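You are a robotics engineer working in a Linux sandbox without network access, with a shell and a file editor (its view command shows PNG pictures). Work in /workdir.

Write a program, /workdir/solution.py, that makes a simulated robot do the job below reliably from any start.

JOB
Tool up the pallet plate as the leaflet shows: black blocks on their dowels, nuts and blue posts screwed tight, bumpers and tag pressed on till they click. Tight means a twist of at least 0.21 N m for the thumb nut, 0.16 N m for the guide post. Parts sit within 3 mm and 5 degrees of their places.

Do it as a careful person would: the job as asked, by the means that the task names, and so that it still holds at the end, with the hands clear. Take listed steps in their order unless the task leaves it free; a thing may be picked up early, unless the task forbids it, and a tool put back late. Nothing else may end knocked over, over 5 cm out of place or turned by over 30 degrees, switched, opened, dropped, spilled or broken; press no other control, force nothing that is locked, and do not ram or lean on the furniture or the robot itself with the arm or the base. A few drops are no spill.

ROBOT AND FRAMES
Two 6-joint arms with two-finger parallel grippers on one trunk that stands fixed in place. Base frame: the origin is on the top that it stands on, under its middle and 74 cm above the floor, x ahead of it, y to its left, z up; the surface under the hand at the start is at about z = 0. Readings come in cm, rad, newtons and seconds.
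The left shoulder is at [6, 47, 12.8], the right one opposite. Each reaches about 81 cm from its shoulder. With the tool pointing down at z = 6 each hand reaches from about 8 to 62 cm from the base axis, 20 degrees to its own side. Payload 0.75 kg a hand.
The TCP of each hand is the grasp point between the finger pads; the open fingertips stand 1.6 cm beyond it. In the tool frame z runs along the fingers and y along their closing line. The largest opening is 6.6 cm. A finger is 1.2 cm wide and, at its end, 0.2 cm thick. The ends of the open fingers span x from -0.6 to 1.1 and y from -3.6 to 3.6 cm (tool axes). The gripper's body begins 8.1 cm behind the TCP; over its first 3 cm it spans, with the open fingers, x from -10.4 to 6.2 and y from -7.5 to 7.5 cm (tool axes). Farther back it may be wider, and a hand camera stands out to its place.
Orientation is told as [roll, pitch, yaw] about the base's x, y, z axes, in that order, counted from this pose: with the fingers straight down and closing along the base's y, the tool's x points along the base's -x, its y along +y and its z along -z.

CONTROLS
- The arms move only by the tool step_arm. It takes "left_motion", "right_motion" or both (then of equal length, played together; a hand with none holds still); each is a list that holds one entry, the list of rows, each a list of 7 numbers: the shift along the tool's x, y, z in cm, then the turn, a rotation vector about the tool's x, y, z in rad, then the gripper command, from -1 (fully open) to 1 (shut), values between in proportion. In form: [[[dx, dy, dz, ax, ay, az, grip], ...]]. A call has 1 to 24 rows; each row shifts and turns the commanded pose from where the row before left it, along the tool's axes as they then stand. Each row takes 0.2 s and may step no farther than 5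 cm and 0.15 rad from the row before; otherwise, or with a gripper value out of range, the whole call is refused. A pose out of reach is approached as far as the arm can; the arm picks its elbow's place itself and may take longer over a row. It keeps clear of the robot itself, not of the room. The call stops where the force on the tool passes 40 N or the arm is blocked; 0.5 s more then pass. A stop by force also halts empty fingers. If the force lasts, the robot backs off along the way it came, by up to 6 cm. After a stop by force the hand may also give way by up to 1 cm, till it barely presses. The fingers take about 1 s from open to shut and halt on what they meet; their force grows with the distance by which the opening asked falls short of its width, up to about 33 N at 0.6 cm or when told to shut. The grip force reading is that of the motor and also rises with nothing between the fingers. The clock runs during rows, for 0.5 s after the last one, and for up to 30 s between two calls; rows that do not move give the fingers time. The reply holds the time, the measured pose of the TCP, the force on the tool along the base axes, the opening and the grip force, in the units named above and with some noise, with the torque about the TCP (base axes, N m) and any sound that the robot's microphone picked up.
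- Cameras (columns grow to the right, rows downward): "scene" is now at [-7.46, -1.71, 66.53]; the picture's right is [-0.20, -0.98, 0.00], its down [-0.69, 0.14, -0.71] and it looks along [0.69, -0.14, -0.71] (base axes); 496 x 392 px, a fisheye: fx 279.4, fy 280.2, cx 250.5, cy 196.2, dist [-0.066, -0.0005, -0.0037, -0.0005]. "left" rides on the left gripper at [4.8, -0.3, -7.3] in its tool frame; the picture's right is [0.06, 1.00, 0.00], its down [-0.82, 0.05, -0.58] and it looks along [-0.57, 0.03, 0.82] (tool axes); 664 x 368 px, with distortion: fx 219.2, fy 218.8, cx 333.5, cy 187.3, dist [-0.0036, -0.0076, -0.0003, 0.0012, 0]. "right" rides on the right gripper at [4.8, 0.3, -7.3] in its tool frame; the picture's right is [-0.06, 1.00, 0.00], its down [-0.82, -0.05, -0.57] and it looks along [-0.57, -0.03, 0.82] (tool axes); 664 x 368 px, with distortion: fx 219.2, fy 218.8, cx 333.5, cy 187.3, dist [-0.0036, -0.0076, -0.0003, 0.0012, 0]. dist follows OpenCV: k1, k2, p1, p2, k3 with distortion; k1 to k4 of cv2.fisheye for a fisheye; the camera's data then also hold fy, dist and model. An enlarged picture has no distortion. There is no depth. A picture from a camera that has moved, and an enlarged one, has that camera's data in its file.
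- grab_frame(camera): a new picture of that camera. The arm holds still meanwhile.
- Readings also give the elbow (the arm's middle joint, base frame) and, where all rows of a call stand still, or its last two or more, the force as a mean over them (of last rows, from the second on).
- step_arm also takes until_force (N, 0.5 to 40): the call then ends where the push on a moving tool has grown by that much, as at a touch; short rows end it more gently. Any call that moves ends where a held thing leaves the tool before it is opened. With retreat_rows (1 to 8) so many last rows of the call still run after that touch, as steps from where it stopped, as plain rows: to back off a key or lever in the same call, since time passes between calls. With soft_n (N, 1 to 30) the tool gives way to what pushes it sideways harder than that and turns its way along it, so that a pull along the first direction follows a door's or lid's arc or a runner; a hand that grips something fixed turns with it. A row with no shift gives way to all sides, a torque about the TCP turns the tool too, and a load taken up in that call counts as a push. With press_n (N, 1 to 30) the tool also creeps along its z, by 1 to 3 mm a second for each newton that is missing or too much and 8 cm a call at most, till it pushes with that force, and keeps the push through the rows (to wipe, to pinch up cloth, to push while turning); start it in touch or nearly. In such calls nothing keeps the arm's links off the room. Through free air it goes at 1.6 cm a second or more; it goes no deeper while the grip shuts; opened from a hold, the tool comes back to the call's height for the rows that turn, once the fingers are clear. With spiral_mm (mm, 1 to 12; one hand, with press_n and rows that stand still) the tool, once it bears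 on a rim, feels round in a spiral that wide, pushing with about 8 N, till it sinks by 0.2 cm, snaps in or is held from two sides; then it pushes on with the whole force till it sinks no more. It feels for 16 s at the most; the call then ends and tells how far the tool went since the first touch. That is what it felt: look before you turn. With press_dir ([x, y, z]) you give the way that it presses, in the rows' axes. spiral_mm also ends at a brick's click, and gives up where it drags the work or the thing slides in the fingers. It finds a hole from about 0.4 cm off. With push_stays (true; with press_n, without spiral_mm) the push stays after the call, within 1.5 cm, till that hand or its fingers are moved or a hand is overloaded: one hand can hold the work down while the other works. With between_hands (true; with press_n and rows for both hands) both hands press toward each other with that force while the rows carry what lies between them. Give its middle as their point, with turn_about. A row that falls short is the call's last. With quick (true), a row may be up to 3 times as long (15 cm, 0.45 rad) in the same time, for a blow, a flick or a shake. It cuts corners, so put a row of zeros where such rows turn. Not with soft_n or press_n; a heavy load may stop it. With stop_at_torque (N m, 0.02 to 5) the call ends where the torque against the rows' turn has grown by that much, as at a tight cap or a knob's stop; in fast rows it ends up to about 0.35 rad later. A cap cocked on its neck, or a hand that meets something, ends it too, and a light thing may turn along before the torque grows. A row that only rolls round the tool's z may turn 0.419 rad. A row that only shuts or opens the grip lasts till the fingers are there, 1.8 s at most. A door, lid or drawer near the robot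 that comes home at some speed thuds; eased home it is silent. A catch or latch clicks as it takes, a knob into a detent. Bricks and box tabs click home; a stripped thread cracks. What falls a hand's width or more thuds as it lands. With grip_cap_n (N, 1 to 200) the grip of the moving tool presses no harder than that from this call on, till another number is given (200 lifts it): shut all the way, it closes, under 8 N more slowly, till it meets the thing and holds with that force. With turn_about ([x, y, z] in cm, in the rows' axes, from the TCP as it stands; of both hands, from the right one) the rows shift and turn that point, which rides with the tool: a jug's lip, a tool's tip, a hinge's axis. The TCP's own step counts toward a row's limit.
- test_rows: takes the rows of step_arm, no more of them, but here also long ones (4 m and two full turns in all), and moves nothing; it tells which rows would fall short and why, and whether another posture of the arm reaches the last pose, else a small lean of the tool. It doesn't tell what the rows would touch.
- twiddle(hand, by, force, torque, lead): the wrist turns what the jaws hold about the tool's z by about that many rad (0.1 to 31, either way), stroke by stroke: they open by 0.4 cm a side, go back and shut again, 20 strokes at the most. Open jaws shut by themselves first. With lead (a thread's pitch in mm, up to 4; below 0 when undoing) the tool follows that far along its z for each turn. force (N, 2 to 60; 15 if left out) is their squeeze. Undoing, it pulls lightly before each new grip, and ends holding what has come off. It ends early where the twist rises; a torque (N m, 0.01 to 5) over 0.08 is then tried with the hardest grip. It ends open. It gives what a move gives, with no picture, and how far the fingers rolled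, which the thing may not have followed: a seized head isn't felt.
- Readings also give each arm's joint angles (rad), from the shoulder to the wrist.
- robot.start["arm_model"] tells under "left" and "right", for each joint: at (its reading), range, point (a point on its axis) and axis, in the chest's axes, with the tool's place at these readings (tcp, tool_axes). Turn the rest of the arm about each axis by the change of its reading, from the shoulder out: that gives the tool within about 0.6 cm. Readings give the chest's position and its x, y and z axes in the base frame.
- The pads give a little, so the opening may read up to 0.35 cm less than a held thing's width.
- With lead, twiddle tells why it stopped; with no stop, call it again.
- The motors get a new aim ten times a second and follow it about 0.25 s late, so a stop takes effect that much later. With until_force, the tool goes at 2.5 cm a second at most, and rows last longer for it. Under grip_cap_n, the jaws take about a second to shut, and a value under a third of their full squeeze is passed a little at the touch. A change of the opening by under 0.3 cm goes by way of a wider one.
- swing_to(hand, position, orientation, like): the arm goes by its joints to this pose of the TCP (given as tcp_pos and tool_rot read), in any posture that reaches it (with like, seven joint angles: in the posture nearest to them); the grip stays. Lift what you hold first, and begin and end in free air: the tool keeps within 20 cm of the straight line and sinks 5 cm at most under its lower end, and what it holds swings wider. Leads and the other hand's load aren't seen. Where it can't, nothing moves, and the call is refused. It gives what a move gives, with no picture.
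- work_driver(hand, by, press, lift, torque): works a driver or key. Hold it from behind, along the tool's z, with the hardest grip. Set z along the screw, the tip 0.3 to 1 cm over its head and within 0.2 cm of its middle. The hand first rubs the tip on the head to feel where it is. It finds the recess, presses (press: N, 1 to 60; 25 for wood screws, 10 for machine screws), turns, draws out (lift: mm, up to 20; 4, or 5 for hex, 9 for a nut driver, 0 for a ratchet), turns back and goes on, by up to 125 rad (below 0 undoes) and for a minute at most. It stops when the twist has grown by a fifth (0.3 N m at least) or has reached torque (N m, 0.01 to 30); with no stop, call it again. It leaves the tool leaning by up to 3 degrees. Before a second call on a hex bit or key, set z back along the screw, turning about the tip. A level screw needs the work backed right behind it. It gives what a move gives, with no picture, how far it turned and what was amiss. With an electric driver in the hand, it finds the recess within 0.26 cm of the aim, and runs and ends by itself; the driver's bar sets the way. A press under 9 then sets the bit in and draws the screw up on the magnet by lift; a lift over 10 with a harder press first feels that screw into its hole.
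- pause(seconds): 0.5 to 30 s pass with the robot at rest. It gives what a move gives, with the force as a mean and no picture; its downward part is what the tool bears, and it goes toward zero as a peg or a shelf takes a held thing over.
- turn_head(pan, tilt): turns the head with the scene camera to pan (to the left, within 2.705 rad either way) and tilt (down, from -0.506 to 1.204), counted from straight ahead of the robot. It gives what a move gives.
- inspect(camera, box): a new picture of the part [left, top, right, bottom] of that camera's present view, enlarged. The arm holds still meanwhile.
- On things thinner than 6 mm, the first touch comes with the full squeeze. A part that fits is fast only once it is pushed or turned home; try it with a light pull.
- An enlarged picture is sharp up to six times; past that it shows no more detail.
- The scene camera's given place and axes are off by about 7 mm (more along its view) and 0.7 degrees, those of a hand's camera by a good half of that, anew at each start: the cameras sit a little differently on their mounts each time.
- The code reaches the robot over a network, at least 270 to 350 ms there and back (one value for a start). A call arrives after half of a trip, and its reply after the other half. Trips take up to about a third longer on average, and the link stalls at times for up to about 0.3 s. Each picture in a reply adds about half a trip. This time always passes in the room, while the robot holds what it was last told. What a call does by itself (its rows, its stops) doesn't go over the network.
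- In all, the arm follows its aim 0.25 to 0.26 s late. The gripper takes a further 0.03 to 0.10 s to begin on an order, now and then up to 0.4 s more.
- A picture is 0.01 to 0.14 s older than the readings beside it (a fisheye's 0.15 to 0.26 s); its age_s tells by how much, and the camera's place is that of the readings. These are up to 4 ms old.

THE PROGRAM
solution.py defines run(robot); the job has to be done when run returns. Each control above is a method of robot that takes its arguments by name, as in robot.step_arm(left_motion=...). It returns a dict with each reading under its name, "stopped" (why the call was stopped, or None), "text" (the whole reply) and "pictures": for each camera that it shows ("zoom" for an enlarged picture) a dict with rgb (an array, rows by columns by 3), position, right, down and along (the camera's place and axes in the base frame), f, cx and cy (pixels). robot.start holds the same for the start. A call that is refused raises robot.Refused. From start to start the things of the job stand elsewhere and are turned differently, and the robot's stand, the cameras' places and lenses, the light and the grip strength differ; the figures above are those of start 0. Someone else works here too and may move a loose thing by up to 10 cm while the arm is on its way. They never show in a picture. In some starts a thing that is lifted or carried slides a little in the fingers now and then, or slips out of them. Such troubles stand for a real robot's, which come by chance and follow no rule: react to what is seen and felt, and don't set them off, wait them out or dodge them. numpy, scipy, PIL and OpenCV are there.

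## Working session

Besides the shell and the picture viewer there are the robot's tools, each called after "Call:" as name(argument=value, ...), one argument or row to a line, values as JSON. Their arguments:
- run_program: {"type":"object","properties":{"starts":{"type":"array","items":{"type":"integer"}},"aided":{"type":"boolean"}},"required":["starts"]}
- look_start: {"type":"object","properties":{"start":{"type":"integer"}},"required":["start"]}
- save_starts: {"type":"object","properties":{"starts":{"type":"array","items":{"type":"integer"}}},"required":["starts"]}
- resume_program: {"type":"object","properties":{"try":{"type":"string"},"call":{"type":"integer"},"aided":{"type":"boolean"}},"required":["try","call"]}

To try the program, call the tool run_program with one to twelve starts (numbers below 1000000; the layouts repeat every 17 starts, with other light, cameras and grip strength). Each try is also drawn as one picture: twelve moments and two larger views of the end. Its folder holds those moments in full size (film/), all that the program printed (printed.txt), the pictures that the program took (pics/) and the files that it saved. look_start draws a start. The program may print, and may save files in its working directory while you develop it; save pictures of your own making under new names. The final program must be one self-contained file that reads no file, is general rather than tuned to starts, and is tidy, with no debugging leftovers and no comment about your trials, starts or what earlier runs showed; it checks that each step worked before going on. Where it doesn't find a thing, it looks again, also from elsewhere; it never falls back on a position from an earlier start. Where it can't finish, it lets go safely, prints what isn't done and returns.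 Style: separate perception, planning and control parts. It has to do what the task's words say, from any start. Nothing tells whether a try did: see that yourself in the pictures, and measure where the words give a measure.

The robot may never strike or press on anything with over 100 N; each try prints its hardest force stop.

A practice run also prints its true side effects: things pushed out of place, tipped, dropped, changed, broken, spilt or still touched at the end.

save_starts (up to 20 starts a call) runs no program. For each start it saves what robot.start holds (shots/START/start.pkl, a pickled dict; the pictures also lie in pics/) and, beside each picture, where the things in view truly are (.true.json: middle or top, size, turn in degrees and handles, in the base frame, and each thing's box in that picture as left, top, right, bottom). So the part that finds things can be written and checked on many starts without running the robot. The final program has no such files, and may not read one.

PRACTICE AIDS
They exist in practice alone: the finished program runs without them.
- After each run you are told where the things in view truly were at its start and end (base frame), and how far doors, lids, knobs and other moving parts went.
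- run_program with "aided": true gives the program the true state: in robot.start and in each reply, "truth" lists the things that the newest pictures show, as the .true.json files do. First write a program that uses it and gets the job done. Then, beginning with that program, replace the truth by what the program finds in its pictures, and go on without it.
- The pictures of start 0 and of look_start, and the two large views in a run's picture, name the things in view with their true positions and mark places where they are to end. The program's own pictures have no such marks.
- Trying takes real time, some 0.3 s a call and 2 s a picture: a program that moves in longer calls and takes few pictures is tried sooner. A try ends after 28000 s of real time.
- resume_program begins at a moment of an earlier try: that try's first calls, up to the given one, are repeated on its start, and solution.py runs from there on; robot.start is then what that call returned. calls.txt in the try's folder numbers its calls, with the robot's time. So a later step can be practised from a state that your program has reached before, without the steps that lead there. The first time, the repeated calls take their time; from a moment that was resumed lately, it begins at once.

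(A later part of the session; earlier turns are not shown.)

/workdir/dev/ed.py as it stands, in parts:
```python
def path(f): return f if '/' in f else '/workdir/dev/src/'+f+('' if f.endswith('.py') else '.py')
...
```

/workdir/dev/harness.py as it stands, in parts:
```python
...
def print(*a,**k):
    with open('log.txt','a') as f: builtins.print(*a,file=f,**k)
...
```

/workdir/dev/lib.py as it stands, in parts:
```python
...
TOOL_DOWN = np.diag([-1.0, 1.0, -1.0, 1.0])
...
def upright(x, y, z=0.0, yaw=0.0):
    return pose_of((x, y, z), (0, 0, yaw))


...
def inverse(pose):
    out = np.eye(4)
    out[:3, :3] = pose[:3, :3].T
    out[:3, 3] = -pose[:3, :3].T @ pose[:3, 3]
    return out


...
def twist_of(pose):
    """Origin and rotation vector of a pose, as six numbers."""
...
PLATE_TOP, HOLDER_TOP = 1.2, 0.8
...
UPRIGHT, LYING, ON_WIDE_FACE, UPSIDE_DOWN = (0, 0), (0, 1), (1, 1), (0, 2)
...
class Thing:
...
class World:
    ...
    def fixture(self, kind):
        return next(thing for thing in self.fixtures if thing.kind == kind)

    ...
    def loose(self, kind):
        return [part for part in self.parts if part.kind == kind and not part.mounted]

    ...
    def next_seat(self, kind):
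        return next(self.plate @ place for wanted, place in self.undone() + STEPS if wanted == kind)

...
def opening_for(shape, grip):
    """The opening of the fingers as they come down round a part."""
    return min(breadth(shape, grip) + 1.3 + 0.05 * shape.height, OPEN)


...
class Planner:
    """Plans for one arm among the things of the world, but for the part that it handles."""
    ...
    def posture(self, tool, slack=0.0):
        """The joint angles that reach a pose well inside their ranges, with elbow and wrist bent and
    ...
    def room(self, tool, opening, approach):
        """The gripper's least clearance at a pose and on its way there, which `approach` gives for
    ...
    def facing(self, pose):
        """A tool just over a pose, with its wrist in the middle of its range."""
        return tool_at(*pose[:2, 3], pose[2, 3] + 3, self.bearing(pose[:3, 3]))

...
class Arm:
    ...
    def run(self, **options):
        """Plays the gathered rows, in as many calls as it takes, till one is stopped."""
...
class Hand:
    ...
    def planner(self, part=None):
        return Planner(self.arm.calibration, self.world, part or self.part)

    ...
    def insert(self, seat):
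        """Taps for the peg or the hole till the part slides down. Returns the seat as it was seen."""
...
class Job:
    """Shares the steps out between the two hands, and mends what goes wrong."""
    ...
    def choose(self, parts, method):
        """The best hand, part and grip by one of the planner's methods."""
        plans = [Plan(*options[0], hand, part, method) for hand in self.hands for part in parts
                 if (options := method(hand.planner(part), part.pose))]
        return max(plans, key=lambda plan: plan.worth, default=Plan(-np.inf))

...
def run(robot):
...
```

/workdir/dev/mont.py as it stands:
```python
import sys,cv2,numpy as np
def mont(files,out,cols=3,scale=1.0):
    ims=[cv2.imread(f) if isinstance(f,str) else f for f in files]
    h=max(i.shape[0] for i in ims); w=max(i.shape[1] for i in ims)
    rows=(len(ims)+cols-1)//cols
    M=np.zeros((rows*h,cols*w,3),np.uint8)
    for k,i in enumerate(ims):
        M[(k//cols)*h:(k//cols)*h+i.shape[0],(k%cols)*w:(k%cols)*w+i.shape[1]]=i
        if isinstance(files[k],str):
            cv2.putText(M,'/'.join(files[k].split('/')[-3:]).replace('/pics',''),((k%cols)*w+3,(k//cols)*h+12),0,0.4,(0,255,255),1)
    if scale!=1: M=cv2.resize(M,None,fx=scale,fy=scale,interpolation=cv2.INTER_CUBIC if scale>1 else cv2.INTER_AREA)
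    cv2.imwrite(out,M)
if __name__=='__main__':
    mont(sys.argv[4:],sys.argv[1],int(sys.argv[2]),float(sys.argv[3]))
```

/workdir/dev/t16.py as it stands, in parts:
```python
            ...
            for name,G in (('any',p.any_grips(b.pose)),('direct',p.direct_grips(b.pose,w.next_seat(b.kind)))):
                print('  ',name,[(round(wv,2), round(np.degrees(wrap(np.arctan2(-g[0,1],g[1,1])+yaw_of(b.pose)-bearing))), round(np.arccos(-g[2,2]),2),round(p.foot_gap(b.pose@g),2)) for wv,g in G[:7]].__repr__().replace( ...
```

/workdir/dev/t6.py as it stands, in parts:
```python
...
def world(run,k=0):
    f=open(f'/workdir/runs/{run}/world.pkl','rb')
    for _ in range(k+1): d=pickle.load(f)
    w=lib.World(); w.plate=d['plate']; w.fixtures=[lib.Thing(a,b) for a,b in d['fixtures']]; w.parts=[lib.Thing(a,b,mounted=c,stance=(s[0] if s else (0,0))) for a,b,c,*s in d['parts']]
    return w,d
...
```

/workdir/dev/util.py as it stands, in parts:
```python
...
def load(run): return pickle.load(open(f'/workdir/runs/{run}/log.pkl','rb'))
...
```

View /workdir/runs/033_start116/film.png

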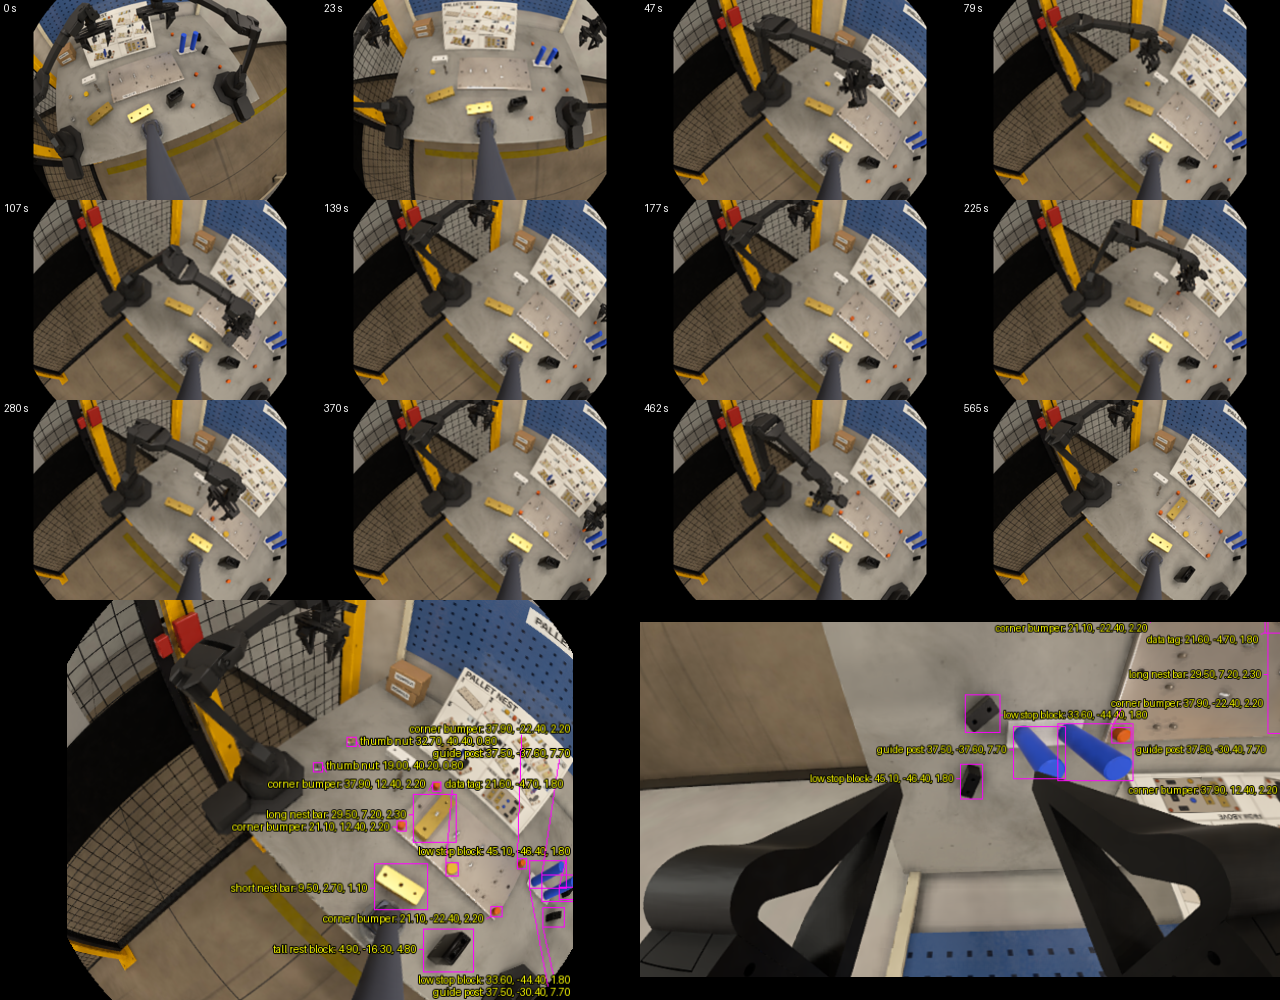

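```bash
cd /workdir; cp -r dev/src dev/src_033; cat dev/src/55_plan.py; tail -32 runs/033_start116/calls.txt | tr '\n' ';'
```

```text
# ======================================================================================
# Planning: grips and ways that keep clear of everything
# ======================================================================================

# Boxes in the tool's frame, as (x, y, z) from and to. A finger's y counts from its pad.
FINGER_BOXES = np.array([[(-0.4, 0, 0.6), (1.1, 0.6, 1.6)], [(-0.7, 0, -0.5), (1.3, 1.05, 0.6)],
                         [(-1.2, 0, -2.0), (1.7, 1.7, -0.5)], [(-1.7, 0, -3.5), (2.1, 2.4, -2.0)],
                         [(-2.5, 0, -8.1), (2.9, 2.7, -3.5)]])
BODY_BOXES = np.array([[(-3.6, -7.5, -14), (3.6, 7.5, -8.1)], [(-10.4, -3.2, -16), (0, 3.2, -8.1)],
                       [(3, -1.5, -14), (6.3, 1.5, -7.2)], [(3.3, -1.5, -7.2), (5.7, 1.5, -5.9)],
                       [(-4.5, -4.5, -28), (4.5, 4.5, -8.1)]])
BODY_BOUND = np.array([[(-10.4, -7.5, -16), (6.3, 7.5, -8.1)]])
PAD_MIDDLE = np.array([0.37, 0, 1.0])


def grip_for(opening):
    return float(np.clip(1 - 2 * opening / OPEN, -1, 1))


def gripper_boxes(opening):
    left = FINGER_BOXES + (0, opening / 2, 0)
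    return np.concatenate([left, np.sort(left * (1, -1, 1), axis=1), BODY_BOXES])


def corners_of(boxes):
    return np.vstack([boxes[:, pick, range(3)] for pick in itertools.product((0, 1), repeat=3)])


def finger_corners(opening):
    return corners_of(gripper_boxes(opening)[:-len(BODY_BOXES)])


def gap(points, pose, boxes):
    """How near the points come to boxes that have this pose; below zero where they enter one."""
    local = apply(inverse(pose), points)
    local = local[np.all((local > boxes[:, 0].min(axis=0) - 4) & (local < boxes[:, 1].max(axis=0) + 4), axis=1)]
    outside = np.maximum(boxes[:, 0] - local[:, None], local[:, None] - boxes[:, 1])
    distances = np.linalg.norm(np.maximum(outside, 0), axis=2) + np.minimum(outside.max(axis=2), 0)
    return distances.min(initial=4.0)


def grip_of(handling, hold, yaw, lean=0.0, along=0.0):
    """The tool's pose in the frame of a part that it holds: turned, leaning about its closing line,
    and moved along the part's side."""
    about_pads = pose_of((along - handling.aside, 0, 0.8)) @ pose_of(turn=(0, lean, 0)) @ pose_of((0, 0, -0.8))
    return upright(0, 0, hold + 0.25 * abs(lean), yaw) @ TOOL_DOWN @ about_pads


def unlikeness(tool, other):
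    return np.linalg.norm(twist_of(inverse(tool) @ other) * (0.3, 0.3, 0.3, 1, 1, 1))


def breadth(shape, grip):
    """A part's width between the fingers."""
    return np.ptp(shape.hull @ grip[:3, 1])


def opening_for(shape, grip):
    """The opening of the fingers as they come down round a part."""
    return min(breadth(shape, grip) + 1.3 + 0.05 * shape.height, OPEN)


def bench_gap(tool):
    """How far the gripper's body keeps from the bench."""
    return apply(tool, corners_of(BODY_BOXES))[:, 2].min() + 0.4


def leaning(tool, pivot, out, lean):
    """The tool's pose, tipped about a point so that its fingers point more along a level direction."""
    return pose_of(pivot, (out[1] * lean, -out[0] * lean, 0)) @ shifted(tool, -pivot)


def outlook(tool, points):
    """About what share of these points the hand's camera sees past the fingers, the near ones counting most."""
    x, y, _ = apply(inverse(tool), points).T
    weights = 1 / (1 + (x * x + y * y) / 100)
    return weights @ ((x < 6.5) & (x > 0.5 - 0.35 * np.abs(y)) & (np.abs(y) < 16)) / weights.sum()


class Planner:
    """Plans for one arm among the things of the world, but for the part that it handles."""

    MARGIN = 2.0
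    TIGHTEST, AMPLE = -0.2, 0.9
    ELBOW_ROOM = 8.0

    def __init__(self, calibration, world, part=None):
        self.calibration, self.chain, self.world, self.part = calibration, calibration.chain, world, part
        things = [thing for thing in world.parts + world.fixtures if thing is not part]
        self.walls = cloud_of(thing for thing in things if thing.kind in WALLS)
        self.obstacles = cloud_of(thing for thing in things if thing.kind not in WALLS)
        self.everything = np.vstack([self.walls, self.obstacles])

    def outward(self, place):
        return unit(place[:2] - self.chain.shoulder[:2])

    def bearing(self, place):
        x, y = self.outward(place)
        return np.arctan2(y, x)

    def posture(self, tool, slack=0.0):
        """The joint angles that reach a pose well inside their ranges, with elbow and wrist bent and
        the elbow off the fence; or None. `slack` is the angle by which these bounds may be passed."""
        chain, bearing = self.chain, self.bearing(tool[:3, 3])
        roll = wrap(yaw_of(tool @ TOOL_DOWN) - bearing)
        joints = self.calibration.joints(tool, np.array([bearing, 0.3, 1.5, 0, 1.3, -roll]) * chain.handedness)
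        if joints is None or np.minimum(joints - chain.range[:, 0], chain.range[:, 1] - joints).min() < 0.1 - slack:
            return None
        elbow = apply(inverse(self.world.fixture("fence").pose) @ self.calibration.foot, chain.frames(joints)[1][2])
        bent = min(joints[2], joints[4]) > chain.STRAIGHTEST - slack
        return joints if bent and -elbow[1] > self.ELBOW_ROOM - 14 * slack else None

    def within_reach(self, tool):
        """The pose, with the hand leaning as far as it takes to reach it; or None."""
        place = tool[:3, 3]
        way = np.sign(np.linalg.norm(place[:2] - self.chain.shoulder[:2]) - 35)
        for lean in np.arange(0, 0.8, 0.04):
            pose = leaning(tool, place, self.outward(place), way * lean)
            if self.posture(pose) is not None:
                return pose
        return None

    def foot_gap(self, tool):
        """How far the fingers keep from the space about the arm's foot, which widens upward. The
        robot keeps them out of it as if they were open."""
        x, y, z = apply(inverse(self.calibration.foot) @ tool, finger_corners(OPEN)).T
        radii = np.hypot(x - self.chain.shoulder[0], y - self.chain.shoulder[1])
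        return np.maximum(radii - 10.2 - 0.3 * np.clip(z, 0, 3), z - 8).min()

    def slant(self, tool):
        """How far a tool goes sideways for each cm that it rises from a grip: near the arm's foot
        outward, across its closing line."""
        across = unit(cross(tool[:3, 1], UP))
        near = np.linalg.norm(tool[:2, 3] - self.chain.shoulder[:2]) < 14.5
        return 0.45 * near * (across[:2] @ self.outward(tool[:3, 3])) * across

    def lifted(self, tool, height):
        return raised(shifted(tool, min(height, 2.5) * self.slant(tool)), height)

    def backed_off(self, tool, height):
        """A pose on the way down to a grip: along the fingers, but for the last 2 cm."""
        return self.lifted(tool, min(height, 2)) @ pose_of((0, 0, max(height - 2, 0) / tool[2, 2]))

    def room(self, tool, opening, approach):
        """The gripper's least clearance at a pose and on its way there, which `approach` gives for
        each height; a little more where the whole outline of its body is clear too."""
        near = self.everything[np.linalg.norm(self.everything[:, :2] - tool[:2, 3], axis=1) < 26]
        boxes, least = gripper_boxes(opening), min(bench_gap(tool), 2.0)
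        for height in (0, 2, 4, 6):
            least = min(least, gap(near, approach(tool, height), boxes))
            if least < -0.5:
                break
        return least + 0.15 * np.clip(gap(near, tool, BODY_BOUND), -2, 1) * (least > 0.5)

    def free_height(self, tool, opening, load=None):
        """How far a tool has to be raised to pass safely with its load, a shape and its pose."""
        near = self.obstacles[np.linalg.norm(self.obstacles[:, :2] - tool[:2, 3], axis=1) < 26]
        boxes = gripper_boxes(opening)
        for height in range(30):
            pose = raised(tool, height)
            clear = (apply(pose, corners_of(boxes))[:, 2].min() > 1.5 and gap(near, pose, boxes) > self.MARGIN
                     and self.foot_gap(pose) > 1)
            if clear and load is not None:
                shape, grasp = load
                bounds = np.array([[shape.hull.min(axis=0), shape.hull.max(axis=0)]])
                clear = (gap(near, pose @ grasp, bounds) > self.MARGIN - 0.5
                         and apply(pose @ grasp, shape.hull)[:, 2].min() > 1.5)
            if clear:
                break
        return height

    def lifted_way(self, postures, opening, load):
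        """Tool poses from posture to posture, lifted over what lies between."""
        poses = []
        for start, goal in zip(postures, postures[1:]):
            first, last = (self.calibration.tool(joints)[:3, 3] for joints in (start, goal))
            count = int(max(np.linalg.norm((last - first)[:2]) / 1.8, np.abs(goal - start).max() / 0.12)) + 2
            for joints, level in zip(np.linspace(start, goal, count), np.linspace(first[2], last[2], count)):
                pose = self.calibration.tool(joints)
                poses.append(raised(pose, level - pose[2, 3]))
        levels = np.array([pose[2, 3] + self.free_height(pose, opening, load) for pose in poses])
        apart = np.abs(np.arange(len(poses)) - np.arange(len(poses))[:, None])
        levels = np.max(levels - 1.2 * np.maximum(apart - 1, 0), axis=1)
        poses = [raised(pose, level - pose[2, 3]) for pose, level in zip(poses, levels)]
        return [pose if (near := self.within_reach(pose)) is None else near for pose in poses]

    def way(self, start, goal, opening, load=None):
        """The way between two postures. Where the direct one grazes a wall or has to climb high,
        the wrist rolls first, or last, or out in the open."""
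        ends, boxes = [self.calibration.tool(joints) for joints in (start, goal)], gripper_boxes(opening)
        wanted = min(self.MARGIN, *(gap(self.walls, end, boxes) for end in ends)) - 0.3
        out_in_the_open = self.posture(self.facing(upright(24, self.chain.shoulder[1] / 2, 14)))
        routes = []
        for stops in ([], [(goal, start)], [(start, goal)], [(out_in_the_open, start), (out_in_the_open, goal)]):
            postures = [start, *(np.append(arm[:5], wrist[5]) for arm, wrist in stops), goal]
            poses = self.lifted_way(postures, opening, load)
            lack = max(wanted - min(gap(self.walls, pose, boxes) for pose in poses), 0)
            climb = max(max(pose[2, 3] for pose in poses) - max(20, *(end[2, 3] for end in ends)), 0)
            routes.append((-30 * lack - climb - 0.1 * len(poses), poses))
            if lack + climb < 1e-3:
                break
        return best_of(routes)[1] + ends[1:]

    def lookout(self, place, yaw, height):
        """A pose, turned about as wanted, from which the hand's camera looks down on a place."""
        options = []
        choices = itertools.product(wrap(turns(0, 12)), np.linspace(-0.75, 0.75, 11), (0, -5, 5))
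        for cost, turn, lean, side in sorted((abs(t) + 3 * abs(l) + 0.3 * abs(s), t, l, s) for t, l, s in choices):
            if options and -cost < best_of(options)[0]:
                break
            tool = tool_at(*place[:2], height, yaw + turn) @ pose_of((2.5, side, 0))
            tool = leaning(tool, place, self.outward(place), lean)
            climb = self.free_height(tool, OPEN)
            tool = raised(tool, climb)
            room = min(gap(self.walls, tool, gripper_boxes(OPEN)), self.MARGIN)
            if climb < 12 and room > 0 and self.posture(tool) is not None:
                options.append((2 * (room - self.MARGIN) - cost - 0.15 * climb, tool))
        if not options:
            raise Setback("there is no place to look from")
        return best_of(options)[1]

    def rated(self, pose, grips):
        """Of some grips, each with how awkward it is, those that can be had on the part at this pose:
        each with its worth, the best first."""
        part, shape, options = self.part, self.part.shape, []
        ground = apply(pose, shape.hull)[:, 2].min()
        for awkwardness, grip in grips:
            tool, opening = pose @ grip, opening_for(shape, grip)
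            foot_gap = self.foot_gap(tool)
            barred = any(unlikeness(tool, other) < 0.13 for other in part.barred_grips)
            too_deep = apply(tool, finger_corners(opening))[:, 2].min() < ground - 0.25
            if barred or too_deep or foot_gap < -0.8 or breadth(shape, grip) > OPEN - 1.2:
                continue
            room = min(self.room(tool, opening, self.backed_off), 0.6 * foot_gap + 0.3)
            posture = self.posture(tool) if room > self.TIGHTEST else None
            if posture is None or self.posture(self.backed_off(tool, 3.5)) is None:
                continue
            failures = sum(unlikeness(tool, other) < 0.9 for other in part.failed_grips)
            strain = 0.1 * abs(posture[5]) + 1.5 * max(1.3 - posture[2], 0)
            options.append((room + min(room - 0.4, 0) - awkwardness - strain - failures, grip))
        return ranked(options)

    def grips(self, pose, awkward=False):
        """The grips from above. An awkward one may lean, be off the middle or span the part's length."""
        shape, handling, grips = self.part.shape, self.part.handling, []
        yaws, leans, shares = turns(min(handling.period, np.pi)), [0], [0]
        if awkward:
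            yaws, leans = turns(min(handling.period, np.pi / 2)), np.linspace(-0.75, 0.75, 11)
            shares = [0, -1, 1] if handling.period else [0]
        for (rank, hold), yaw, lean, share in itertools.product(enumerate(handling.holds), yaws, leans, shares):
            along = share * min(np.max(shape.hull @ (np.cos(yaw), np.sin(yaw), 0)) / 2, 2.5)
            grips.append((0.6 * rank + 1.2 * abs(lean) + 0.4 * abs(share), grip_of(handling, hold, yaw, lean, along)))
        return self.rated(pose, grips)

    def righting_grips(self, pose):
        """The grips on a fallen part that lean about halfway toward its top, so that they can set
        it down a quarter turn nearer to upright."""
        part, shape, grips = self.part, self.part.shape, []
        pads = (max(0.95 - shape.hull[:, 0].max(), 0), 0, max(shape.height / 2, 0.95))
        for turn, lean, side in itertools.product(turns(part.handling.period), np.linspace(0.5, 1, 11), (0, np.pi)):
            grip = upright(0, 0, 0, turn) @ pose_of(pads, (0, lean, 0)) @ tool_at(0, 0, 0, side) @ pose_of(-PAD_MIDDLE)
            room = min(bench_gap(inverse(part.righted(grip)[1]) @ grip), gap(shape.cloud, grip, BODY_BOXES))
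            if room > 0.5:
                grips.append((max(1.2 - room, 0) + abs(lean - np.pi / 4), grip))
        return self.rated(pose, grips)

    def any_grips(self, pose):
        """The grips for just moving the part, each with its worth, the best first."""
        if self.within_reach(self.facing(pose)) is None:
            return []
        options = self.grips(pose)
        return options if options and options[0][0] > self.AMPLE else self.grips(pose, awkward=True)

    def seating(self, grip, seat, period, screwed=False):
        """The best of the part's poses that a seat allows when it is so held, with its worth; or None."""
        handling, options = self.part.handling, []
        sights = apply(self.world.plate, [piece.middle for piece in PLATE.solids + PLATE.marks])
        for turn in turns(period):
            pose = seat @ upright(0, 0, 0, turn)
            tool = pose @ grip
            posture = self.posture(raised(tool, handling.entry + 2.3))
            if posture is None and not screwed:
                continue
            room = self.room(raised(tool, 0.3 * screwed), breadth(self.part.shape, grip) + 1, raised)
            if screwed and room < 0.2:
                return None
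            if posture is not None and room > self.TIGHTEST and self.posture(tool) is not None:
                roll = posture[5] * self.chain.handedness[5]
                strain = 0.1 * abs(roll) + 0.5 * max(roll - 0.5, 0) * screwed
                options.append((room - strain + 1.5 * outlook(tool, sights), pose))
        return best_of(options)

    def mounting(self, grip, seat):
        handling = self.part.handling
        return self.seating(grip, seat, handling.period, handling.fastening == "screw")

    def direct_grips(self, pose, seat):
        """The grips on the part at this pose with which it can be mounted too, each with its worth, the best first."""
        if self.posture(self.facing(seat)) is None or self.within_reach(self.facing(pose)) is None:
            return []
        handling, mountings, options = self.part.handling, {}, []
        for awkward in (False,) if handling.fastening == "screw" else (False, True):
            options = []
            for worth, grip in self.grips(pose, awkward):
                key = tuple(np.round(grip[:3].ravel() if handling.period else grip[2], 1))
                if key not in mountings:
                    mountings[key] = self.mounting(grip, seat)
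                if mountings[key]:
                    options.append((worth, mountings[key][0], grip))
            if any(worth > self.AMPLE for worth, _, _ in options):
                break
        easiest = max((ease for _, ease, _ in options), default=0)
        return ranked((worth + 0.6 * (ease - easiest), grip) for worth, ease, grip in options)

    def onward_grips(self, pose, seat):
        """The grips that bring the part a step further: to its seat, or nearer to upright."""
        return self.direct_grips(pose, seat) if self.part.stance == UPRIGHT else self.righting_grips(pose)

    def stands(self, seat, grasp, opening, sights):
        """Poses beside a seat, the best first, from which the camera sees these points past the held part."""
        shape, mount = self.part.shape, self.calibration.mount[:3, 3]
        over = raised(seat, self.part.handling.entry + 2.2) @ inverse(grasp)
        level_axes, options = upright(0, 0, 0, yaw_of(over @ TOOL_DOWN))[:3, :3], []
        for step in itertools.product((-2, 0, 2, 3.5, 5), (0, -4, 4, -6, 6), [0]):
            stand = shifted(over, level_axes @ step)
            climb = self.free_height(stand, opening, (shape, grasp))
            if (stand := self.within_reach(raised(stand, climb))) is not None:
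                x, _, z = (apply(inverse(stand), sights) - mount).T
                screens = self.world.others(self.part, 99) + [(shape, stand @ grasp)]
                covered = hidden(apply(stand, mount), sights + (0, 0, 0.5), screens, 0.3)
                shown = (x > -0.38 * z) & (x < 0.02 * z) & ~covered
                options.append((10 * shown.mean() - 0.3 * np.linalg.norm(step) - 0.5 * climb, stand))
        return [stand for _, stand in ranked(options)] or [over]

    def facing(self, pose):
        """A tool just over a pose, with its wrist in the middle of its range."""
        return tool_at(*pose[:2, 3], pose[2, 3] + 3, self.bearing(pose[:3, 3]))

    def free_spots(self, near):
        """Poses where the part may be set down: roomy ones near a place first. Only a part whose
        turn has come may stand on the plate."""
        shape, spots = self.part.shape, []
        due = self.world.undone()[0][0] == self.part.kind
        ample = 5 + 0.6 * shape.height
        for spot in self.world.spots(2, near):
            points = self.everything[np.linalg.norm(self.everything[:, :2] - spot[:2], axis=1) < shape.radius + ample]
            for yaw in turns(0, 12)[:6] if self.part.handling.period else [0]:
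                outline = apply(inverse(self.world.plate) @ upright(*spot[:2], 0, yaw), shape.hull)[:, :2]
                pose = upright(*spot[:2], PLATE_TOP * (due and np.all(np.abs(outline) < (9.5, 18.5))), yaw)
                above = apply(inverse(pose), points[points[:, 2] > pose[2, 3] + 0.3])
                clearance = shape.distance(above * (1, 1, 0) + shape.middle).min(initial=ample)
                if clearance > 2.2:
                    spots.append((3 * clearance - np.linalg.norm(spot[:2] - near), pose))
        return [pose for _, pose in ranked(spots)]


def paced(poses, pace):
    """Poses along a way, one to a row: at most `pace` cm apart, and gentler at both ends."""
    steps = [twist_of(inverse(first) @ second) for first, second in zip(poses, poses[1:])]
    marks = np.cumsum([0] + [max(np.linalg.norm(step[:3]) / pace, np.linalg.norm(step[3:]) / 0.125, 1e-6)
                             for step in steps])
    rows = int(marks[-1] + 0.9) + 2
    speeds = np.minimum(np.minimum(np.arange(rows) + 1, rows - np.arange(rows)) / 3, 1)
    reached = np.interp(np.cumsum(speeds) / speeds.sum() * marks[-1], marks, np.arange(len(marks)))
    legs = np.minimum(reached.astype(int), len(steps) - 1)
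    return [poses[leg] @ from_twist(steps[leg] * (where - leg)) for leg, where in zip(legs, reached)]


class Search:
    """Where a peg or hole may lie, counted from where it was seen, after the places tried in vain."""

    STEP = 0.025
    GRID = np.moveaxis(np.mgrid[-18:19, -18:19], 0, -1) * STEP
    CATCH = 0.095

    def __init__(self):
        squares = np.sum(self.GRID ** 2, axis=2)
        self.odds = np.exp(-0.5 * squares / 0.06 ** 2) + 0.05 * np.exp(-0.5 * squares / 0.15 ** 2)

    def missed(self, place):
        self.odds *= 1 - 0.85 * np.exp(-(np.linalg.norm(self.GRID - place, axis=2) / self.CATCH) ** 4)

    def best(self):
        return self.GRID.reshape(-1, 2)[cv2.GaussianBlur(self.odds, (0, 0), 0.06 / self.STEP).argmax()]
335 499.6 s step_arm;336 500.0 s inspect;337 506.0 s step_arm;338 511.6 s step_arm;339 511.9 s inspect;340 512.5 s inspect;341 516.9 s step_arm;342 517.3 s inspect;343 517.9 s inspect;344 518.6 s test_rows;345 520.2 s step_arm;346 520.5 s inspect;347 523.1 s step_arm;348 524.2 s swing_to;349 525.9 s step_arm;350 527.0 s step_arm;351 528.0 s step_arm;352 529.1 s step_arm;353 530.7 s step_arm;354 532.6 s step_arm;355 532.9 s inspect;356 538.2 s step_arm;357 538.6 s inspect;358 540.1 s swing_to;359 541.8 s step_arm;360 542.9 s step_arm;361 544.0 s step_arm;362 545.0 s step_arm;363 546.7 s step_arm;364 549.0 s step_arm;365 563.0 s step_arm;366 564.7 s step_arm;
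```

```bash
cd /workdir && ls -d runs/*_start14 runs/*_start31 runs/*_start48 2>/dev/null; for d in runs/*_start14 runs/*_start31; do [ -f $d/log.txt ] && { echo $d; awk '/^== short/{p=1} /^== nut/{p=0} p' $d/log.txt | grep -E "fetch|plan |relay|setback|clear|measure" | sed 's/np.float64//g; s/array//g' | cut -c1-200; }; done; grep -n '"trunk"' -A 3 dev/src/20_shapes.py; grep -n "def cloud" -A 16 dev/src/20_shapes.py; ls runs/033_start116/pics | tail -22 | tr '\n' ' '
```

```text
runs/018_start31
runs/021_start14
runs/030_start14
runs/021_start14
  #72 measure short bar score 0.77 n 274 moved [ 0.1  0.6 -0.5] [ 0.4 -0.1 -0.1]
   plan left short bar [ 8.4  3.3 -0.1] -1.24 None
A setback: it is harder to get at than it seemed.
   relay
  #74 measure short bar score 0.82 n 274 moved [ 0.2 -0.2  0.8] [ 0.2 -0.1 -0.1]
   plan left short bar [8.5 3.2 0. ] -1.07 ((-1.14), ([-2.75,  0.  ,  2.11,  0.  , -0.6 ,  0.  ]))
  #75 measure short bar score 0.80 n 282 moved [-0.7  0.6  1.4] [-0.1  0.   0.2]
  #79 measure short bar score 0.78 n 258 moved [0.1 0.5 0.3] [ 0.2 -0.  -0. ]
   plan left short bar [12.3  3.9  0. ] 1.06 ((1.15), ([0.2, 0. , 2.1, 0. , 0. , 0. ]))
  #80 measure short bar score 0.86 n 182 moved [ 0.5 -0.6  1. ] [-0.3 -0.   0.2]
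runs/030_start14
   fetch short bar [((0, 0), ([8.5, 3.2, 0. ]))] -1.67 -1.45
  #68 measure short bar score 0.84 n 261 moved [ 0.2 -0.1  0.8] [-0.  -0.1  0.1]
   plan left short bar [8.5 3.2 0.1] -1.67 -1.73 [-2.54  0.    2.14  0.   -0.3   0.  ] barred 0
  #69 measure short bar score 0.78 n 327 moved [-0.1  0.5  0.9] [ 0.  -0.1  0.1]
runs/018_start31
83:    "trunk": Shape([Solid([(5.4, 0), (5.4, 5)]), box(7.8, 7.8, 12, 1)]
84-                   + [Solid([(3.3, z), (3.3, z + 8)], at=(3 - 0.36 * z, 0)) for z in (12, 20, 28, 36)]),
85-}
86-
357_zoom.json 357_zoom.png 358_zoom.json 358_zoom.png 376_zoom.json 376_zoom.png 379_zoom.json 379_zoom.png 382_zoom.json 382_zoom.png 383_zoom.json 383_zoom.png 386_zoom.json 386_zoom.png 387_zoom.json 387_zoom.png 390_zoom.json 390_zoom.png 399_zoom.json 399_zoom.png 401_zoom.json 401_zoom.png 
```

```bash
cd /workdir && cat dev/src/52_calib.py; sed -n 60,90p dev/src/20_shapes.py; grep -n "cloud" -B1 -A 12 dev/src/10_geometry.py | sed -n 1,70p; cd runs/033_start116/pics; python3 /workdir/dev/mont.py /workdir/view/a.png 2 1 379_zoom.png 382_zoom.png 383_zoom.png 386_zoom.png
```

```text
class Calibration:
    """Where an arm's tool and camera truly are, given its joint readings.

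    The unknowns are six joint offsets, the camera's seat on its mount, the shift of the arm's foot
    against the frame that the plate anchors, and the flex of shoulder and elbow under gravity."""

    SPREAD = np.r_[0.015, 0.008, 0.008, 0.045, 0.025, 0.045, [0.35] * 3, [0.006] * 3,
                   1.5, 1.5, 0.15, 0.002, 0.002, 0.012, 0.012, 0.012]

    def __init__(self, chain, mount):
        self.chain = chain
        self.told_mount = mount
        self.values = np.zeros(len(self.SPREAD))
        self.sightings = []
        self.seat = None

    @property
    def mount(self):
        return self.told_mount @ from_twist(self.values[6:12])

    @property
    def foot(self):
        return from_twist(self.values[12:18])

    def offsets(self, joints):
        return self.values[:6] + np.r_[0, self.values[18:] * (self.chain.leverage(joints) - 1), 0, 0, 0]

    def tool(self, joints):
        return self.foot @ self.chain.forward(joints + self.offsets(joints))

    def joints(self, tool, near):
        """The readings at which the tool truly has this pose, or None."""
        true = self.chain.solve(inverse(self.foot) @ tool, near + self.values[:6])
        return None if true is None else true - self.offsets(true)

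    def add_sighting(self, joints, camera, information):
        """The camera was seen to have this pose at these readings."""
        floor = np.diag([0.03] * 3 + [0.0015] * 3) ** 2
        covariance = 0.5 * np.linalg.inv(information + 1e-2 * np.eye(6)) + floor
        self.sightings.append((joints, camera, np.linalg.inv(np.linalg.cholesky(covariance))))

    def misfits(self, values):
        """Takes on these values; returns how far they and the sightings are off, in standard deviations."""
        self.values = values
        rows = [weight @ twist_of(inverse(self.tool(joints) @ self.mount) @ camera)
                for joints, camera, weight in self.sightings]
        seat = [] if self.seat is None else (self.mount[:3, 3] - self.seat) / 0.05
        return np.concatenate([*rows, seat, values / self.SPREAD])


def refit(*calibrations):
    """Fits the unknowns of one arm, or of both, whose feet are then shifted alike."""
    def misfits(values):
        shares = values.reshape(len(calibrations), -1)
        unlike = (shares[0] - shares[-1])[12:18] / np.repeat([0.15, 0.003], 3)
        return np.concatenate([*map(Calibration.misfits, calibrations, shares), unlike])

    values = np.concatenate([calibration.values for calibration in calibrations])
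    scale = np.tile(Calibration.SPREAD, len(calibrations))
    misfits(least_squares(misfits, values, x_scale=scale, loss="soft_l1", f_scale=2, ftol=1e-4).x)
    "nut": Shape([Solid([(1.26, 0.52), (1.38, 0.66), (1.38, 1.34), (1.26, 1.5)], creases=[0, 3]),
                  Solid([(0.84, 0), (0.9, 0.07), (0.9, 0.52)], creases=[0])],
                 [mark(0, 0, 1.5, 0.49)], [mark(0, 0, 0, 0.49)]),
    "pin": Shape([Solid([(0.28, 0), (0.4, 0.13), (0.4, 1.57)]),
                  Solid([(0.75, 1.57), (0.75, 2.56), (0.67, 2.64)], creases=[2]),
                  Solid([(0.4, 2.64), (0.4, 3.88), (0.18, 4.4)], creases=[2])]),
    "low block": Shape([box(4.8, 2.4, 3.6, 0.3)], two_holes(1.31, 3.6, 0.33), two_holes(1.31, 0, 0.33)),
    "tall block": Shape([Solid([(0.4, 0), (0.4, 8.68), (0.2, 9.35), (-0.2, 9.6)], (3.2, 1.4))],
                        two_holes(1.91, 9.6, 0.66), two_holes(1.91, 0, 0.33)),
    "post": capped(1.5, 13.7, 0.2, 0.2),
    "post holder": Shape([box(4.4, 12, HOLDER_TOP, 0.2)]),
    "pin holder": Shape([box(3.6, 9, 2.4, 0.2)]),
    "plate": Shape([box(20, 38, PLATE_TOP, 0.3)] + [
        Solid(piece.profile + (0, PLATE_TOP), at=piece.at) for piece in PLATE.solids]),
    "leaflet": Shape([Solid([(0.05, -0.3), (0.05, 0)], (14.8, 20.95))],
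                     [mark(x, y, 0, 0.02, core) for x, y, core in LEAFLET_PANELS]),
    "leaflet stand": Shape([box(19.6, 42, 0.7, 0.1, at=(9.6, 0))]),
    "snag": capped(1.5, 2.0, 0.1, 0.1),
    "stock": Shape([box(9, 13.5, 12, 0.2)]),
    "back wall": Shape([box(2, 60, 50, 0.1, at=(0, y)) for y in (-30, 30)]),
    "fence": Shape([box(90, 2, 50, 0.1)]),
    "arm foot": Shape([Solid([(10.6, 0), (10.6, 0.8)]), Solid([(7.3, 0), (7.3, 8)]), Solid([(5.5, 0), (5.5, 17)]),
                       box(12, 10, 8, 1, at=(-12, 0))]),
    "trunk": Shape([Solid([(5.4, 0), (5.4, 5)]), box(7.8, 7.8, 12, 1)]
                   + [Solid([(3.3, z), (3.3, z + 8)], at=(3 - 0.36 * z, 0)) for z in (12, 20, 28, 36)]),
}

# The bench's corners, and what is fixed on and around it, counted from the bolted plate.
BENCH = np.array([(-36, -60), (44, 60)])
FURNITURE = {"plate": (0, 0), "post holder": (7.95, -29), "pin holder": (9.45, 31), "stock": (36.4, 47.6),
             "back wall": (44, 0), "fence": (0, 67)}
219-    @cached_property
220:    def cloud(self):
221-        """Points all over the surface; of those close together, the highest. The upper rim of a
222-        large body gets more of them."""
223-        spacing = max(0.7, self.radius / 10, self.height / 14)
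224-        axes = [np.linspace(low, high, int((high - low) / spacing) + 2)
225-                for low, high in zip(self.hull.min(axis=0), self.hull.max(axis=0))]
226-        grid = np.stack(np.meshgrid(*axes), axis=-1).reshape(-1, 3)
227-        depth = self.distance(grid)
228-        points = np.vstack([self.hull[np.argsort(-self.hull[:, 2])], grid[(depth < 0.05) & (depth > -spacing / 2)]])
229-        points = points[np.unique(np.round(points / spacing / 0.7), axis=0, return_index=True)[1]]
230-        return np.vstack([points, self.solids[0].rim(-1, 0.5)]) if spacing > 1 else points
231-
232-    def outline(self, eye, focal, pixels):
```

```bash
cd /workdir && grep -ln "world.pkl" dev/*.py | tail -3; cat > dev/t31.py <<'EOF'
import sys,glob,pickle,time,re
sys.path.insert(0,'dev')
import lib,numpy as np,cv2
from lib import *
np.set_printoptions(precision=2,suppress=True,linewidth=170)
def loadall(f):
    out=[]
    with open(f,'rb') as h:
        while True:
            try: out.append(pickle.load(h))
            except Exception: break
    return out
class R: pass
def job_of(run,step):
    s=int(run.split('start')[1])
    r=R(); f=f'shots/{s}/start.pkl'
    import os
    r.start=pickle.load(open(f if os.path.exists(f) else 'shots/0/start.pkl','rb'))
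    job=Job(r); w=job.world
    d=[d for d in loadall(f'runs/{run}/world.pkl') if sum(p[2] for p in d['parts'])==step][0]
    w.plate=d['plate']; w.parts=[Thing(p[0],p[1],mounted=p[2],stance=p[3] if len(p)>3 else UPRIGHT) for p in d['parts']]
    w.fixtures=[Thing(*f) for f in d['fixtures']]
    for h,v in zip(job.hands,d['cal']): h.arm.calibration.values=v
    return job
if __name__=='__main__':
    for f in sorted(glob.glob('runs/0[23]*/world.pkl')):
        ds=loadall(f)
        if not ds or len(ds[-1]['cal'][0])!=20 or ds[-1]['plate'] is None: continue
        d=ds[-1]; P=d['plate']
        true=upright(min((24.55,29.55),key=lambda x:abs(x-P[0,3])),5*round(P[1,3]/5),PLATE_TOP)
        origin=(P@inverse(true))[:2,3]
        feet=np.array([v[12:14] for v in d['cal']])
        print(f.split('/')[1],'true trunk in world',origin,'feet',feet.mean(0),'err',feet.mean(0)-origin)
EOF
python3 dev/t31.py | awk '!s[$6 $7]++' | head -50
```

```text
dev/harness.py
dev/t24.py
dev/t6.py
021_start1 true trunk in world [0.35 0.37] feet [0.06 0.62] err [-0.29  0.25]
021_start10 true trunk in world [0.36 0.42] feet [0.2  0.46] err [-0.16  0.04]
021_start11 true trunk in world [0.36 0.11] feet [0.09 0.14] err [-0.26  0.03]
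021_start12 true trunk in world [0.74 0.28] feet [0.63 0.05] err [-0.11 -0.23]
021_start13 true trunk in world [ 0.21 -0.48] feet [ 0.82 -0.53] err [ 0.61 -0.05]
021_start14 true trunk in world [-1.15  0.45] feet [-1.1   0.08] err [ 0.05 -0.37]
021_start4 true trunk in world [-0.81  0.24] feet [-1.11  0.21] err [-0.3  -0.03]
021_start5 true trunk in world [ 0.78 -0.5 ] feet [ 0.72 -0.33] err [-0.06  0.17]
021_start6 true trunk in world [0.01 0.21] feet [-0.09  0.29] err [-0.1   0.09]
021_start7 true trunk in world [-1.16  0.59] feet [-1.09  0.52] err [ 0.07 -0.07]
021_start8 true trunk in world [-0.69 -0.32] feet [-0.46 -0.43] err [ 0.22 -0.11]
021_start9 true trunk in world [-0.24  0.37] feet [-0.81  0.1 ] err [-0.57 -0.26]
022_start15 true trunk in world [-0.88 -0.22] feet [-0.65  0.02] err [0.23 0.24]
022_start16 true trunk in world [-1.05 -0.39] feet [-1.03 -0.21] err [0.02 0.18]
022_start5 true trunk in world [ 0.77 -0.5 ] feet [ 0.67 -0.33] err [-0.11  0.18]
022_start6 true trunk in world [0.  0.2] feet [-0.1  0.3] err [-0.1   0.11]
022_start7 true trunk in world [-1.14  0.61] feet [-1.1   0.53] err [ 0.04 -0.08]
022_start9 true trunk in world [-0.25  0.35] feet [-0.85  0.18] err [-0.6  -0.17]
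023_start34 true trunk in world [-1.21 -0.15] feet [-1.35  0.01] err [-0.14  0.16]
023_start35 true trunk in world [0.14 1.1 ] feet [-0.18  1.34] err [-0.32  0.24]
023_start36 true trunk in world [-0.29 -0.01] feet [0.24 0.11] err [0.53 0.12]
023_start37 true trunk in world [-0.87 -0.47] feet [-0.95 -0.63] err [-0.08 -0.16]
023_start38 true trunk in world [0.41 0.01] feet [ 0.1  -0.08] err [-0.31 -0.09]
023_start39 true trunk in world [-0.84 -0.12] feet [-0.91  0.07] err [-0.07  0.19]
023_start40 true trunk in world [ 0.39 -0.75] feet [ 0.32 -0.61] err [-0.07  0.14]
023_start41 true trunk in world [-0.09 -0.1 ] feet [ 0.02 -0.14] err [ 0.11 -0.04]
023_start43 true trunk in world [ 0.66 -0.87] feet [ 0.08 -1.1 ] err [-0.58 -0.23]
023_start45 true trunk in world [-0.15  0.  ] feet [-0.35  0.04] err [-0.19  0.04]
023_start49 true trunk in world [0.22 1.11] feet [0.42 1.28] err [0.19 0.18]
023_start50 true trunk in world [-0.61  0.54] feet [-0.63  0.68] err [-0.02  0.15]
026_start11 true trunk in world [0.35 0.11] feet [0.17 0.13] err [-0.19  0.02]
026_start38 true trunk in world [0.41 0.  ] feet [ 0.05 -0.08] err [-0.36 -0.08]
026_start8 true trunk in world [-0.69 -0.33] feet [-0.56 -0.42] err [ 0.13 -0.09]
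027_start0 true trunk in world [ 0.62 -0.49] feet [ 0.44 -0.39] err [-0.18  0.1 ]
027_start1 true trunk in world [0.36 0.37] feet [0.04 0.57] err [-0.31  0.19]
027_start12 true trunk in world [0.75 0.27] feet [0.65 0.01] err [-0.09 -0.26]
027_start16 true trunk in world [-1.04 -0.37] feet [-1.05 -0.27] err [-0.01  0.11]
027_start2 true trunk in world [ 0.32 -0.73] feet [ 0.82 -0.74] err [ 0.5  -0.01]
027_start38 true trunk in world [ 0.41 -0.01] feet [ 0.08 -0.08] err [-0.33 -0.08]
027_start9 true trunk in world [-0.24  0.36] feet [-0.83  0.14] err [-0.59 -0.22]
029_start21 true trunk in world [0.01 0.05] feet [-0.26 -0.04] err [-0.28 -0.08]
029_start25 true trunk in world [1.15 0.51] feet [1.33 0.43] err [ 0.18 -0.08]
029_start28 true trunk in world [-0.82  0.34] feet [-1.07  0.31] err [-0.25 -0.02]
029_start29 true trunk in world [-0.86  0.31] feet [-0.84  0.06] err [ 0.03 -0.25]
029_start4 true trunk in world [-0.81  0.26] feet [-1.14  0.21] err [-0.33 -0.05]
029_start9 true trunk in world [-0.25  0.37] feet [-0.82  0.18] err [-0.57 -0.19]
030_start13 true trunk in world [ 0.22 -0.49] feet [ 0.79 -0.6 ] err [ 0.57 -0.11]
030_start14 true trunk in world [-1.14  0.47] feet [-1.12  0.07] err [ 0.01 -0.41]
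030_start15 true trunk in world [-0.89 -0.2 ] feet [-0.68 -0.01] err [0.21 0.19]
030_start29 true trunk in world [-0.85  0.31] feet [-0.88  0.05] err [-0.03 -0.26]
```

View /workdir/view/a.png

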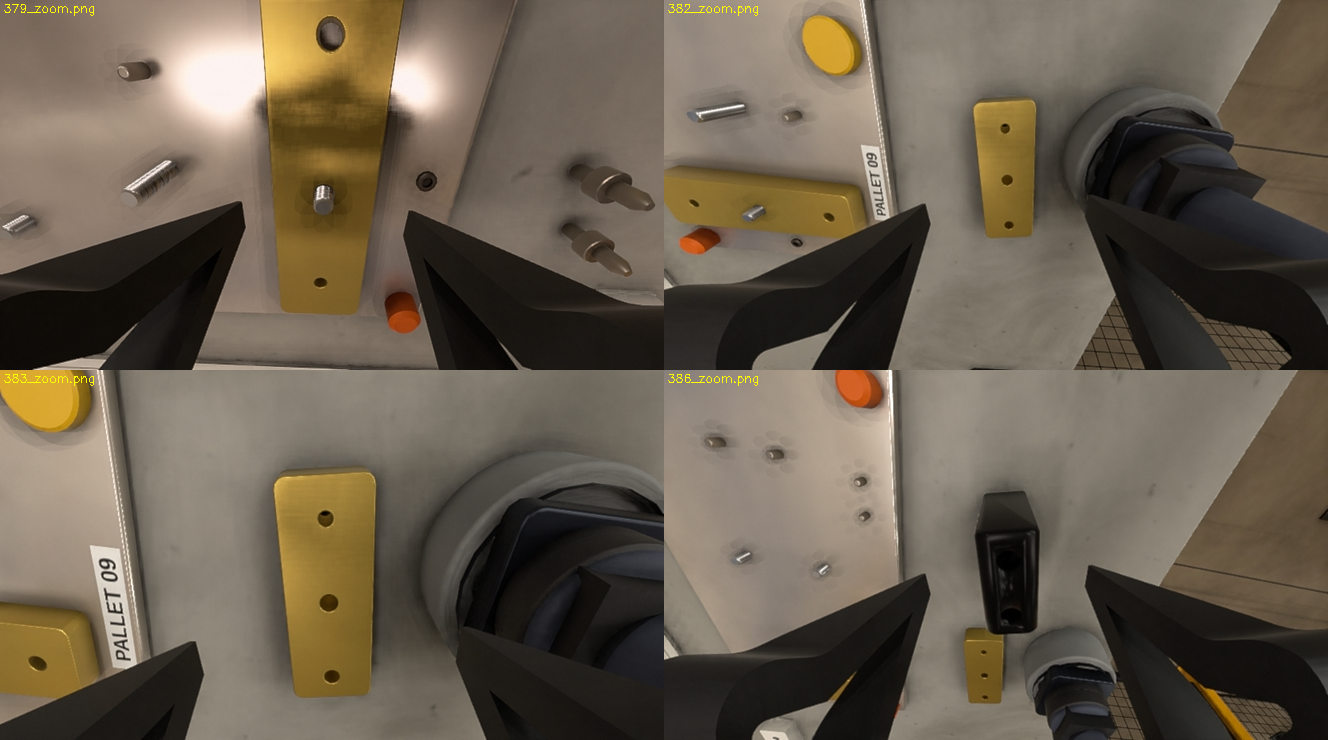

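```bash
cd /workdir && cat > dev/t32.py <<'EOF'
from t31 import *
job=job_of('030_start14',6); w=job.world
part=w.loose('short bar')[0]; seat=w.next_seat('short bar'); trunk=w.fixture('trunk')
print(part.place)
for dx in (-0.6,-0.3,0,0.3,0.6,0.9,1.15,1.4,1.6):
  for dy in (0,):
    trunk.pose=upright(-1.14+dx,0.47+dy)
    o=job.choose([part],partial(Planner.onward_grips,seat=seat)); r=job.choose([part],Planner.any_grips)
    def d(p):
        if p.grip is None: return None
        pl=p.hand.planner(part)
        return p.hand.arm.hand,round(p.worth,2),twist_of(p.grip@TOOL_DOWN),'room',round(pl.room(part.pose@p.grip,opening_for(part.shape,p.grip),pl.backed_off),2)
    print(dx,dy,d(o),'|',d(r))
EOF
PYTHONPATH=dev python3 dev/t32.py | sed 's/np.float64//g; s/array//g'
```

```text
Traceback (most recent call last):
  File "/workdir/dev/t32.py", line 1, in <module>
    from t31 import *
  File "/workdir/dev/t31.py", line 3, in <module>
    import lib,numpy as np,cv2
  File "/workdir/dev/lib.py", line 17, in <module>
    import cv2
ModuleNotFoundError: No module named 'cv2'
```

```bash
cd /workdir && python3 dev/t32.py | sed 's/np.float64//g; s/array//g'
```

```text
[8.47 3.25 0.  ]
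-0.6 0 None | None
-0.3 0 None | None
0 0 None | None
0.3 0 None | None
0.6 0 None | None
0.9 0 None | None
1.15 0 None | None
1.4 0 None | None
1.6 0 None | None
```

```bash
cd /workdir && ls shots | tr '\n' ' '; sed -n 1,30p dev/t24.py; cat > /tmp/d.py <<'EOF'
import sys; sys.path.insert(0,'dev')
from t31 import *
job=job_of('030_start14',6); w=job.world
part=w.loose('short bar')[0]; seat=w.next_seat('short bar')
pl=job.hands[0].planner(part)
print(pl.chain.shoulder, pl.posture(pl.facing(seat)), part.stance, part.pose, [(f.kind,f.place) for f in w.fixtures])
EOF
python3 /tmp/d.py
```

```text
0 1 10 11 12 13 14 15 16 2 3 4 5 6 7 8 9 # collects the first seat sighting of each step, with what find_seat was given and what the taps then showed
import sys; sys.path.insert(0,'dev')
from t10 import *
import lib,glob,re
def cases(run):
    ws=[]; f=open(f'/workdir/runs/{run}/world.pkl','rb')
    while True:
        try: ws.append(pickle.load(f))
        except Exception: break
    V=views(run); log=open(f'runs/{run}/log.txt').read(); out=[]
    for k,part in enumerate(log.split('\n== ')[1:]):
        m=re.search(r'#(\d+) plate score',part)
        if not m: continue
        n=int(m[1])-1
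        if V[n]['name']!='plate': continue
        cand=[d for d in ws if sum(p[2] for p in d['parts'])==k]
        if not cand: continue
        d=cand[0]; w=lib.World(); w.plate=d['plate']; w.fixtures=[lib.Thing(a,b) for a,b in d['fixtures']]; w.parts=[lib.Thing(a,b,mounted=c,stance=(s[0] if s else (0,0))) for a,b,c,*s in d['parts']]
        kind,place=STEPS[k]; seat=w.plate@place; held=V[n-1]['fit']
        w.parts=[p for p in w.parts if p.mounted or p.kind!=kind]
        rest=part[m.end():]; rest=re.split(r'#\d+ plate score|A setback',rest)[0]
        taps=[np.array([float(x) for x in t.split()]) for t in re.findall(r'tap \d+ .* at \[(.*)\]',rest)]
        out.append(dict(run=run,k=k,kind=kind,seat=seat,world=w,held=held,wide=V[n],close=V[n+1],taps=taps))
    return out
if __name__=='__main__':
  for run in ('030_start10','030_start7','030_start2','027_start16'):
    for c in cases(run):
        if c['wide']['score']>0.36: continue
        w,seat=c['world'],c['seat']; wide,close=unpack(c['wide']),unpack(c['close']); targets,pose=w.targets(SHAPES[c['kind']],seat); held=(SHAPES[c['kind']],c['held'])
        print(run,c['kind'],c['wide']['score'],c['taps'][-1])
[ 5.97 47.01 12.8 ] [ 1.09  0.68  1.16  0.06  1.29 -0.04] (0, 0) [[-0.18 -0.98  0.    8.47]
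 [ 0.98 -0.18  0.    3.25]
 [ 0.    0.    1.    0.  ]
 [ 0.    0.    0.    1.  ]] [('plate', array([28.43, -4.4 ,  0.  ])), ('post holder', array([ 36.51, -33.37,   0.  ])), ('pin holder', array([37.75, 26.64,  0.  ])), ('stock', array([64.63, 43.35,  0.  ])), ('back wall', array([72.43, -4.21,  0.  ])), ('fence', array([28.15, 62.6 ,  0.  ])), ('arm foot', array([ 5.97, 47.01,  0.  ])), ('arm foot', array([  6.01, -46.99,   0.  ])), ('trunk', array([0., 0., 0.])), ('leaflet', array([52.15,  4.16, 13.79])), ('leaflet stand', array([44.39,  4.27,  0.  ]))]
```

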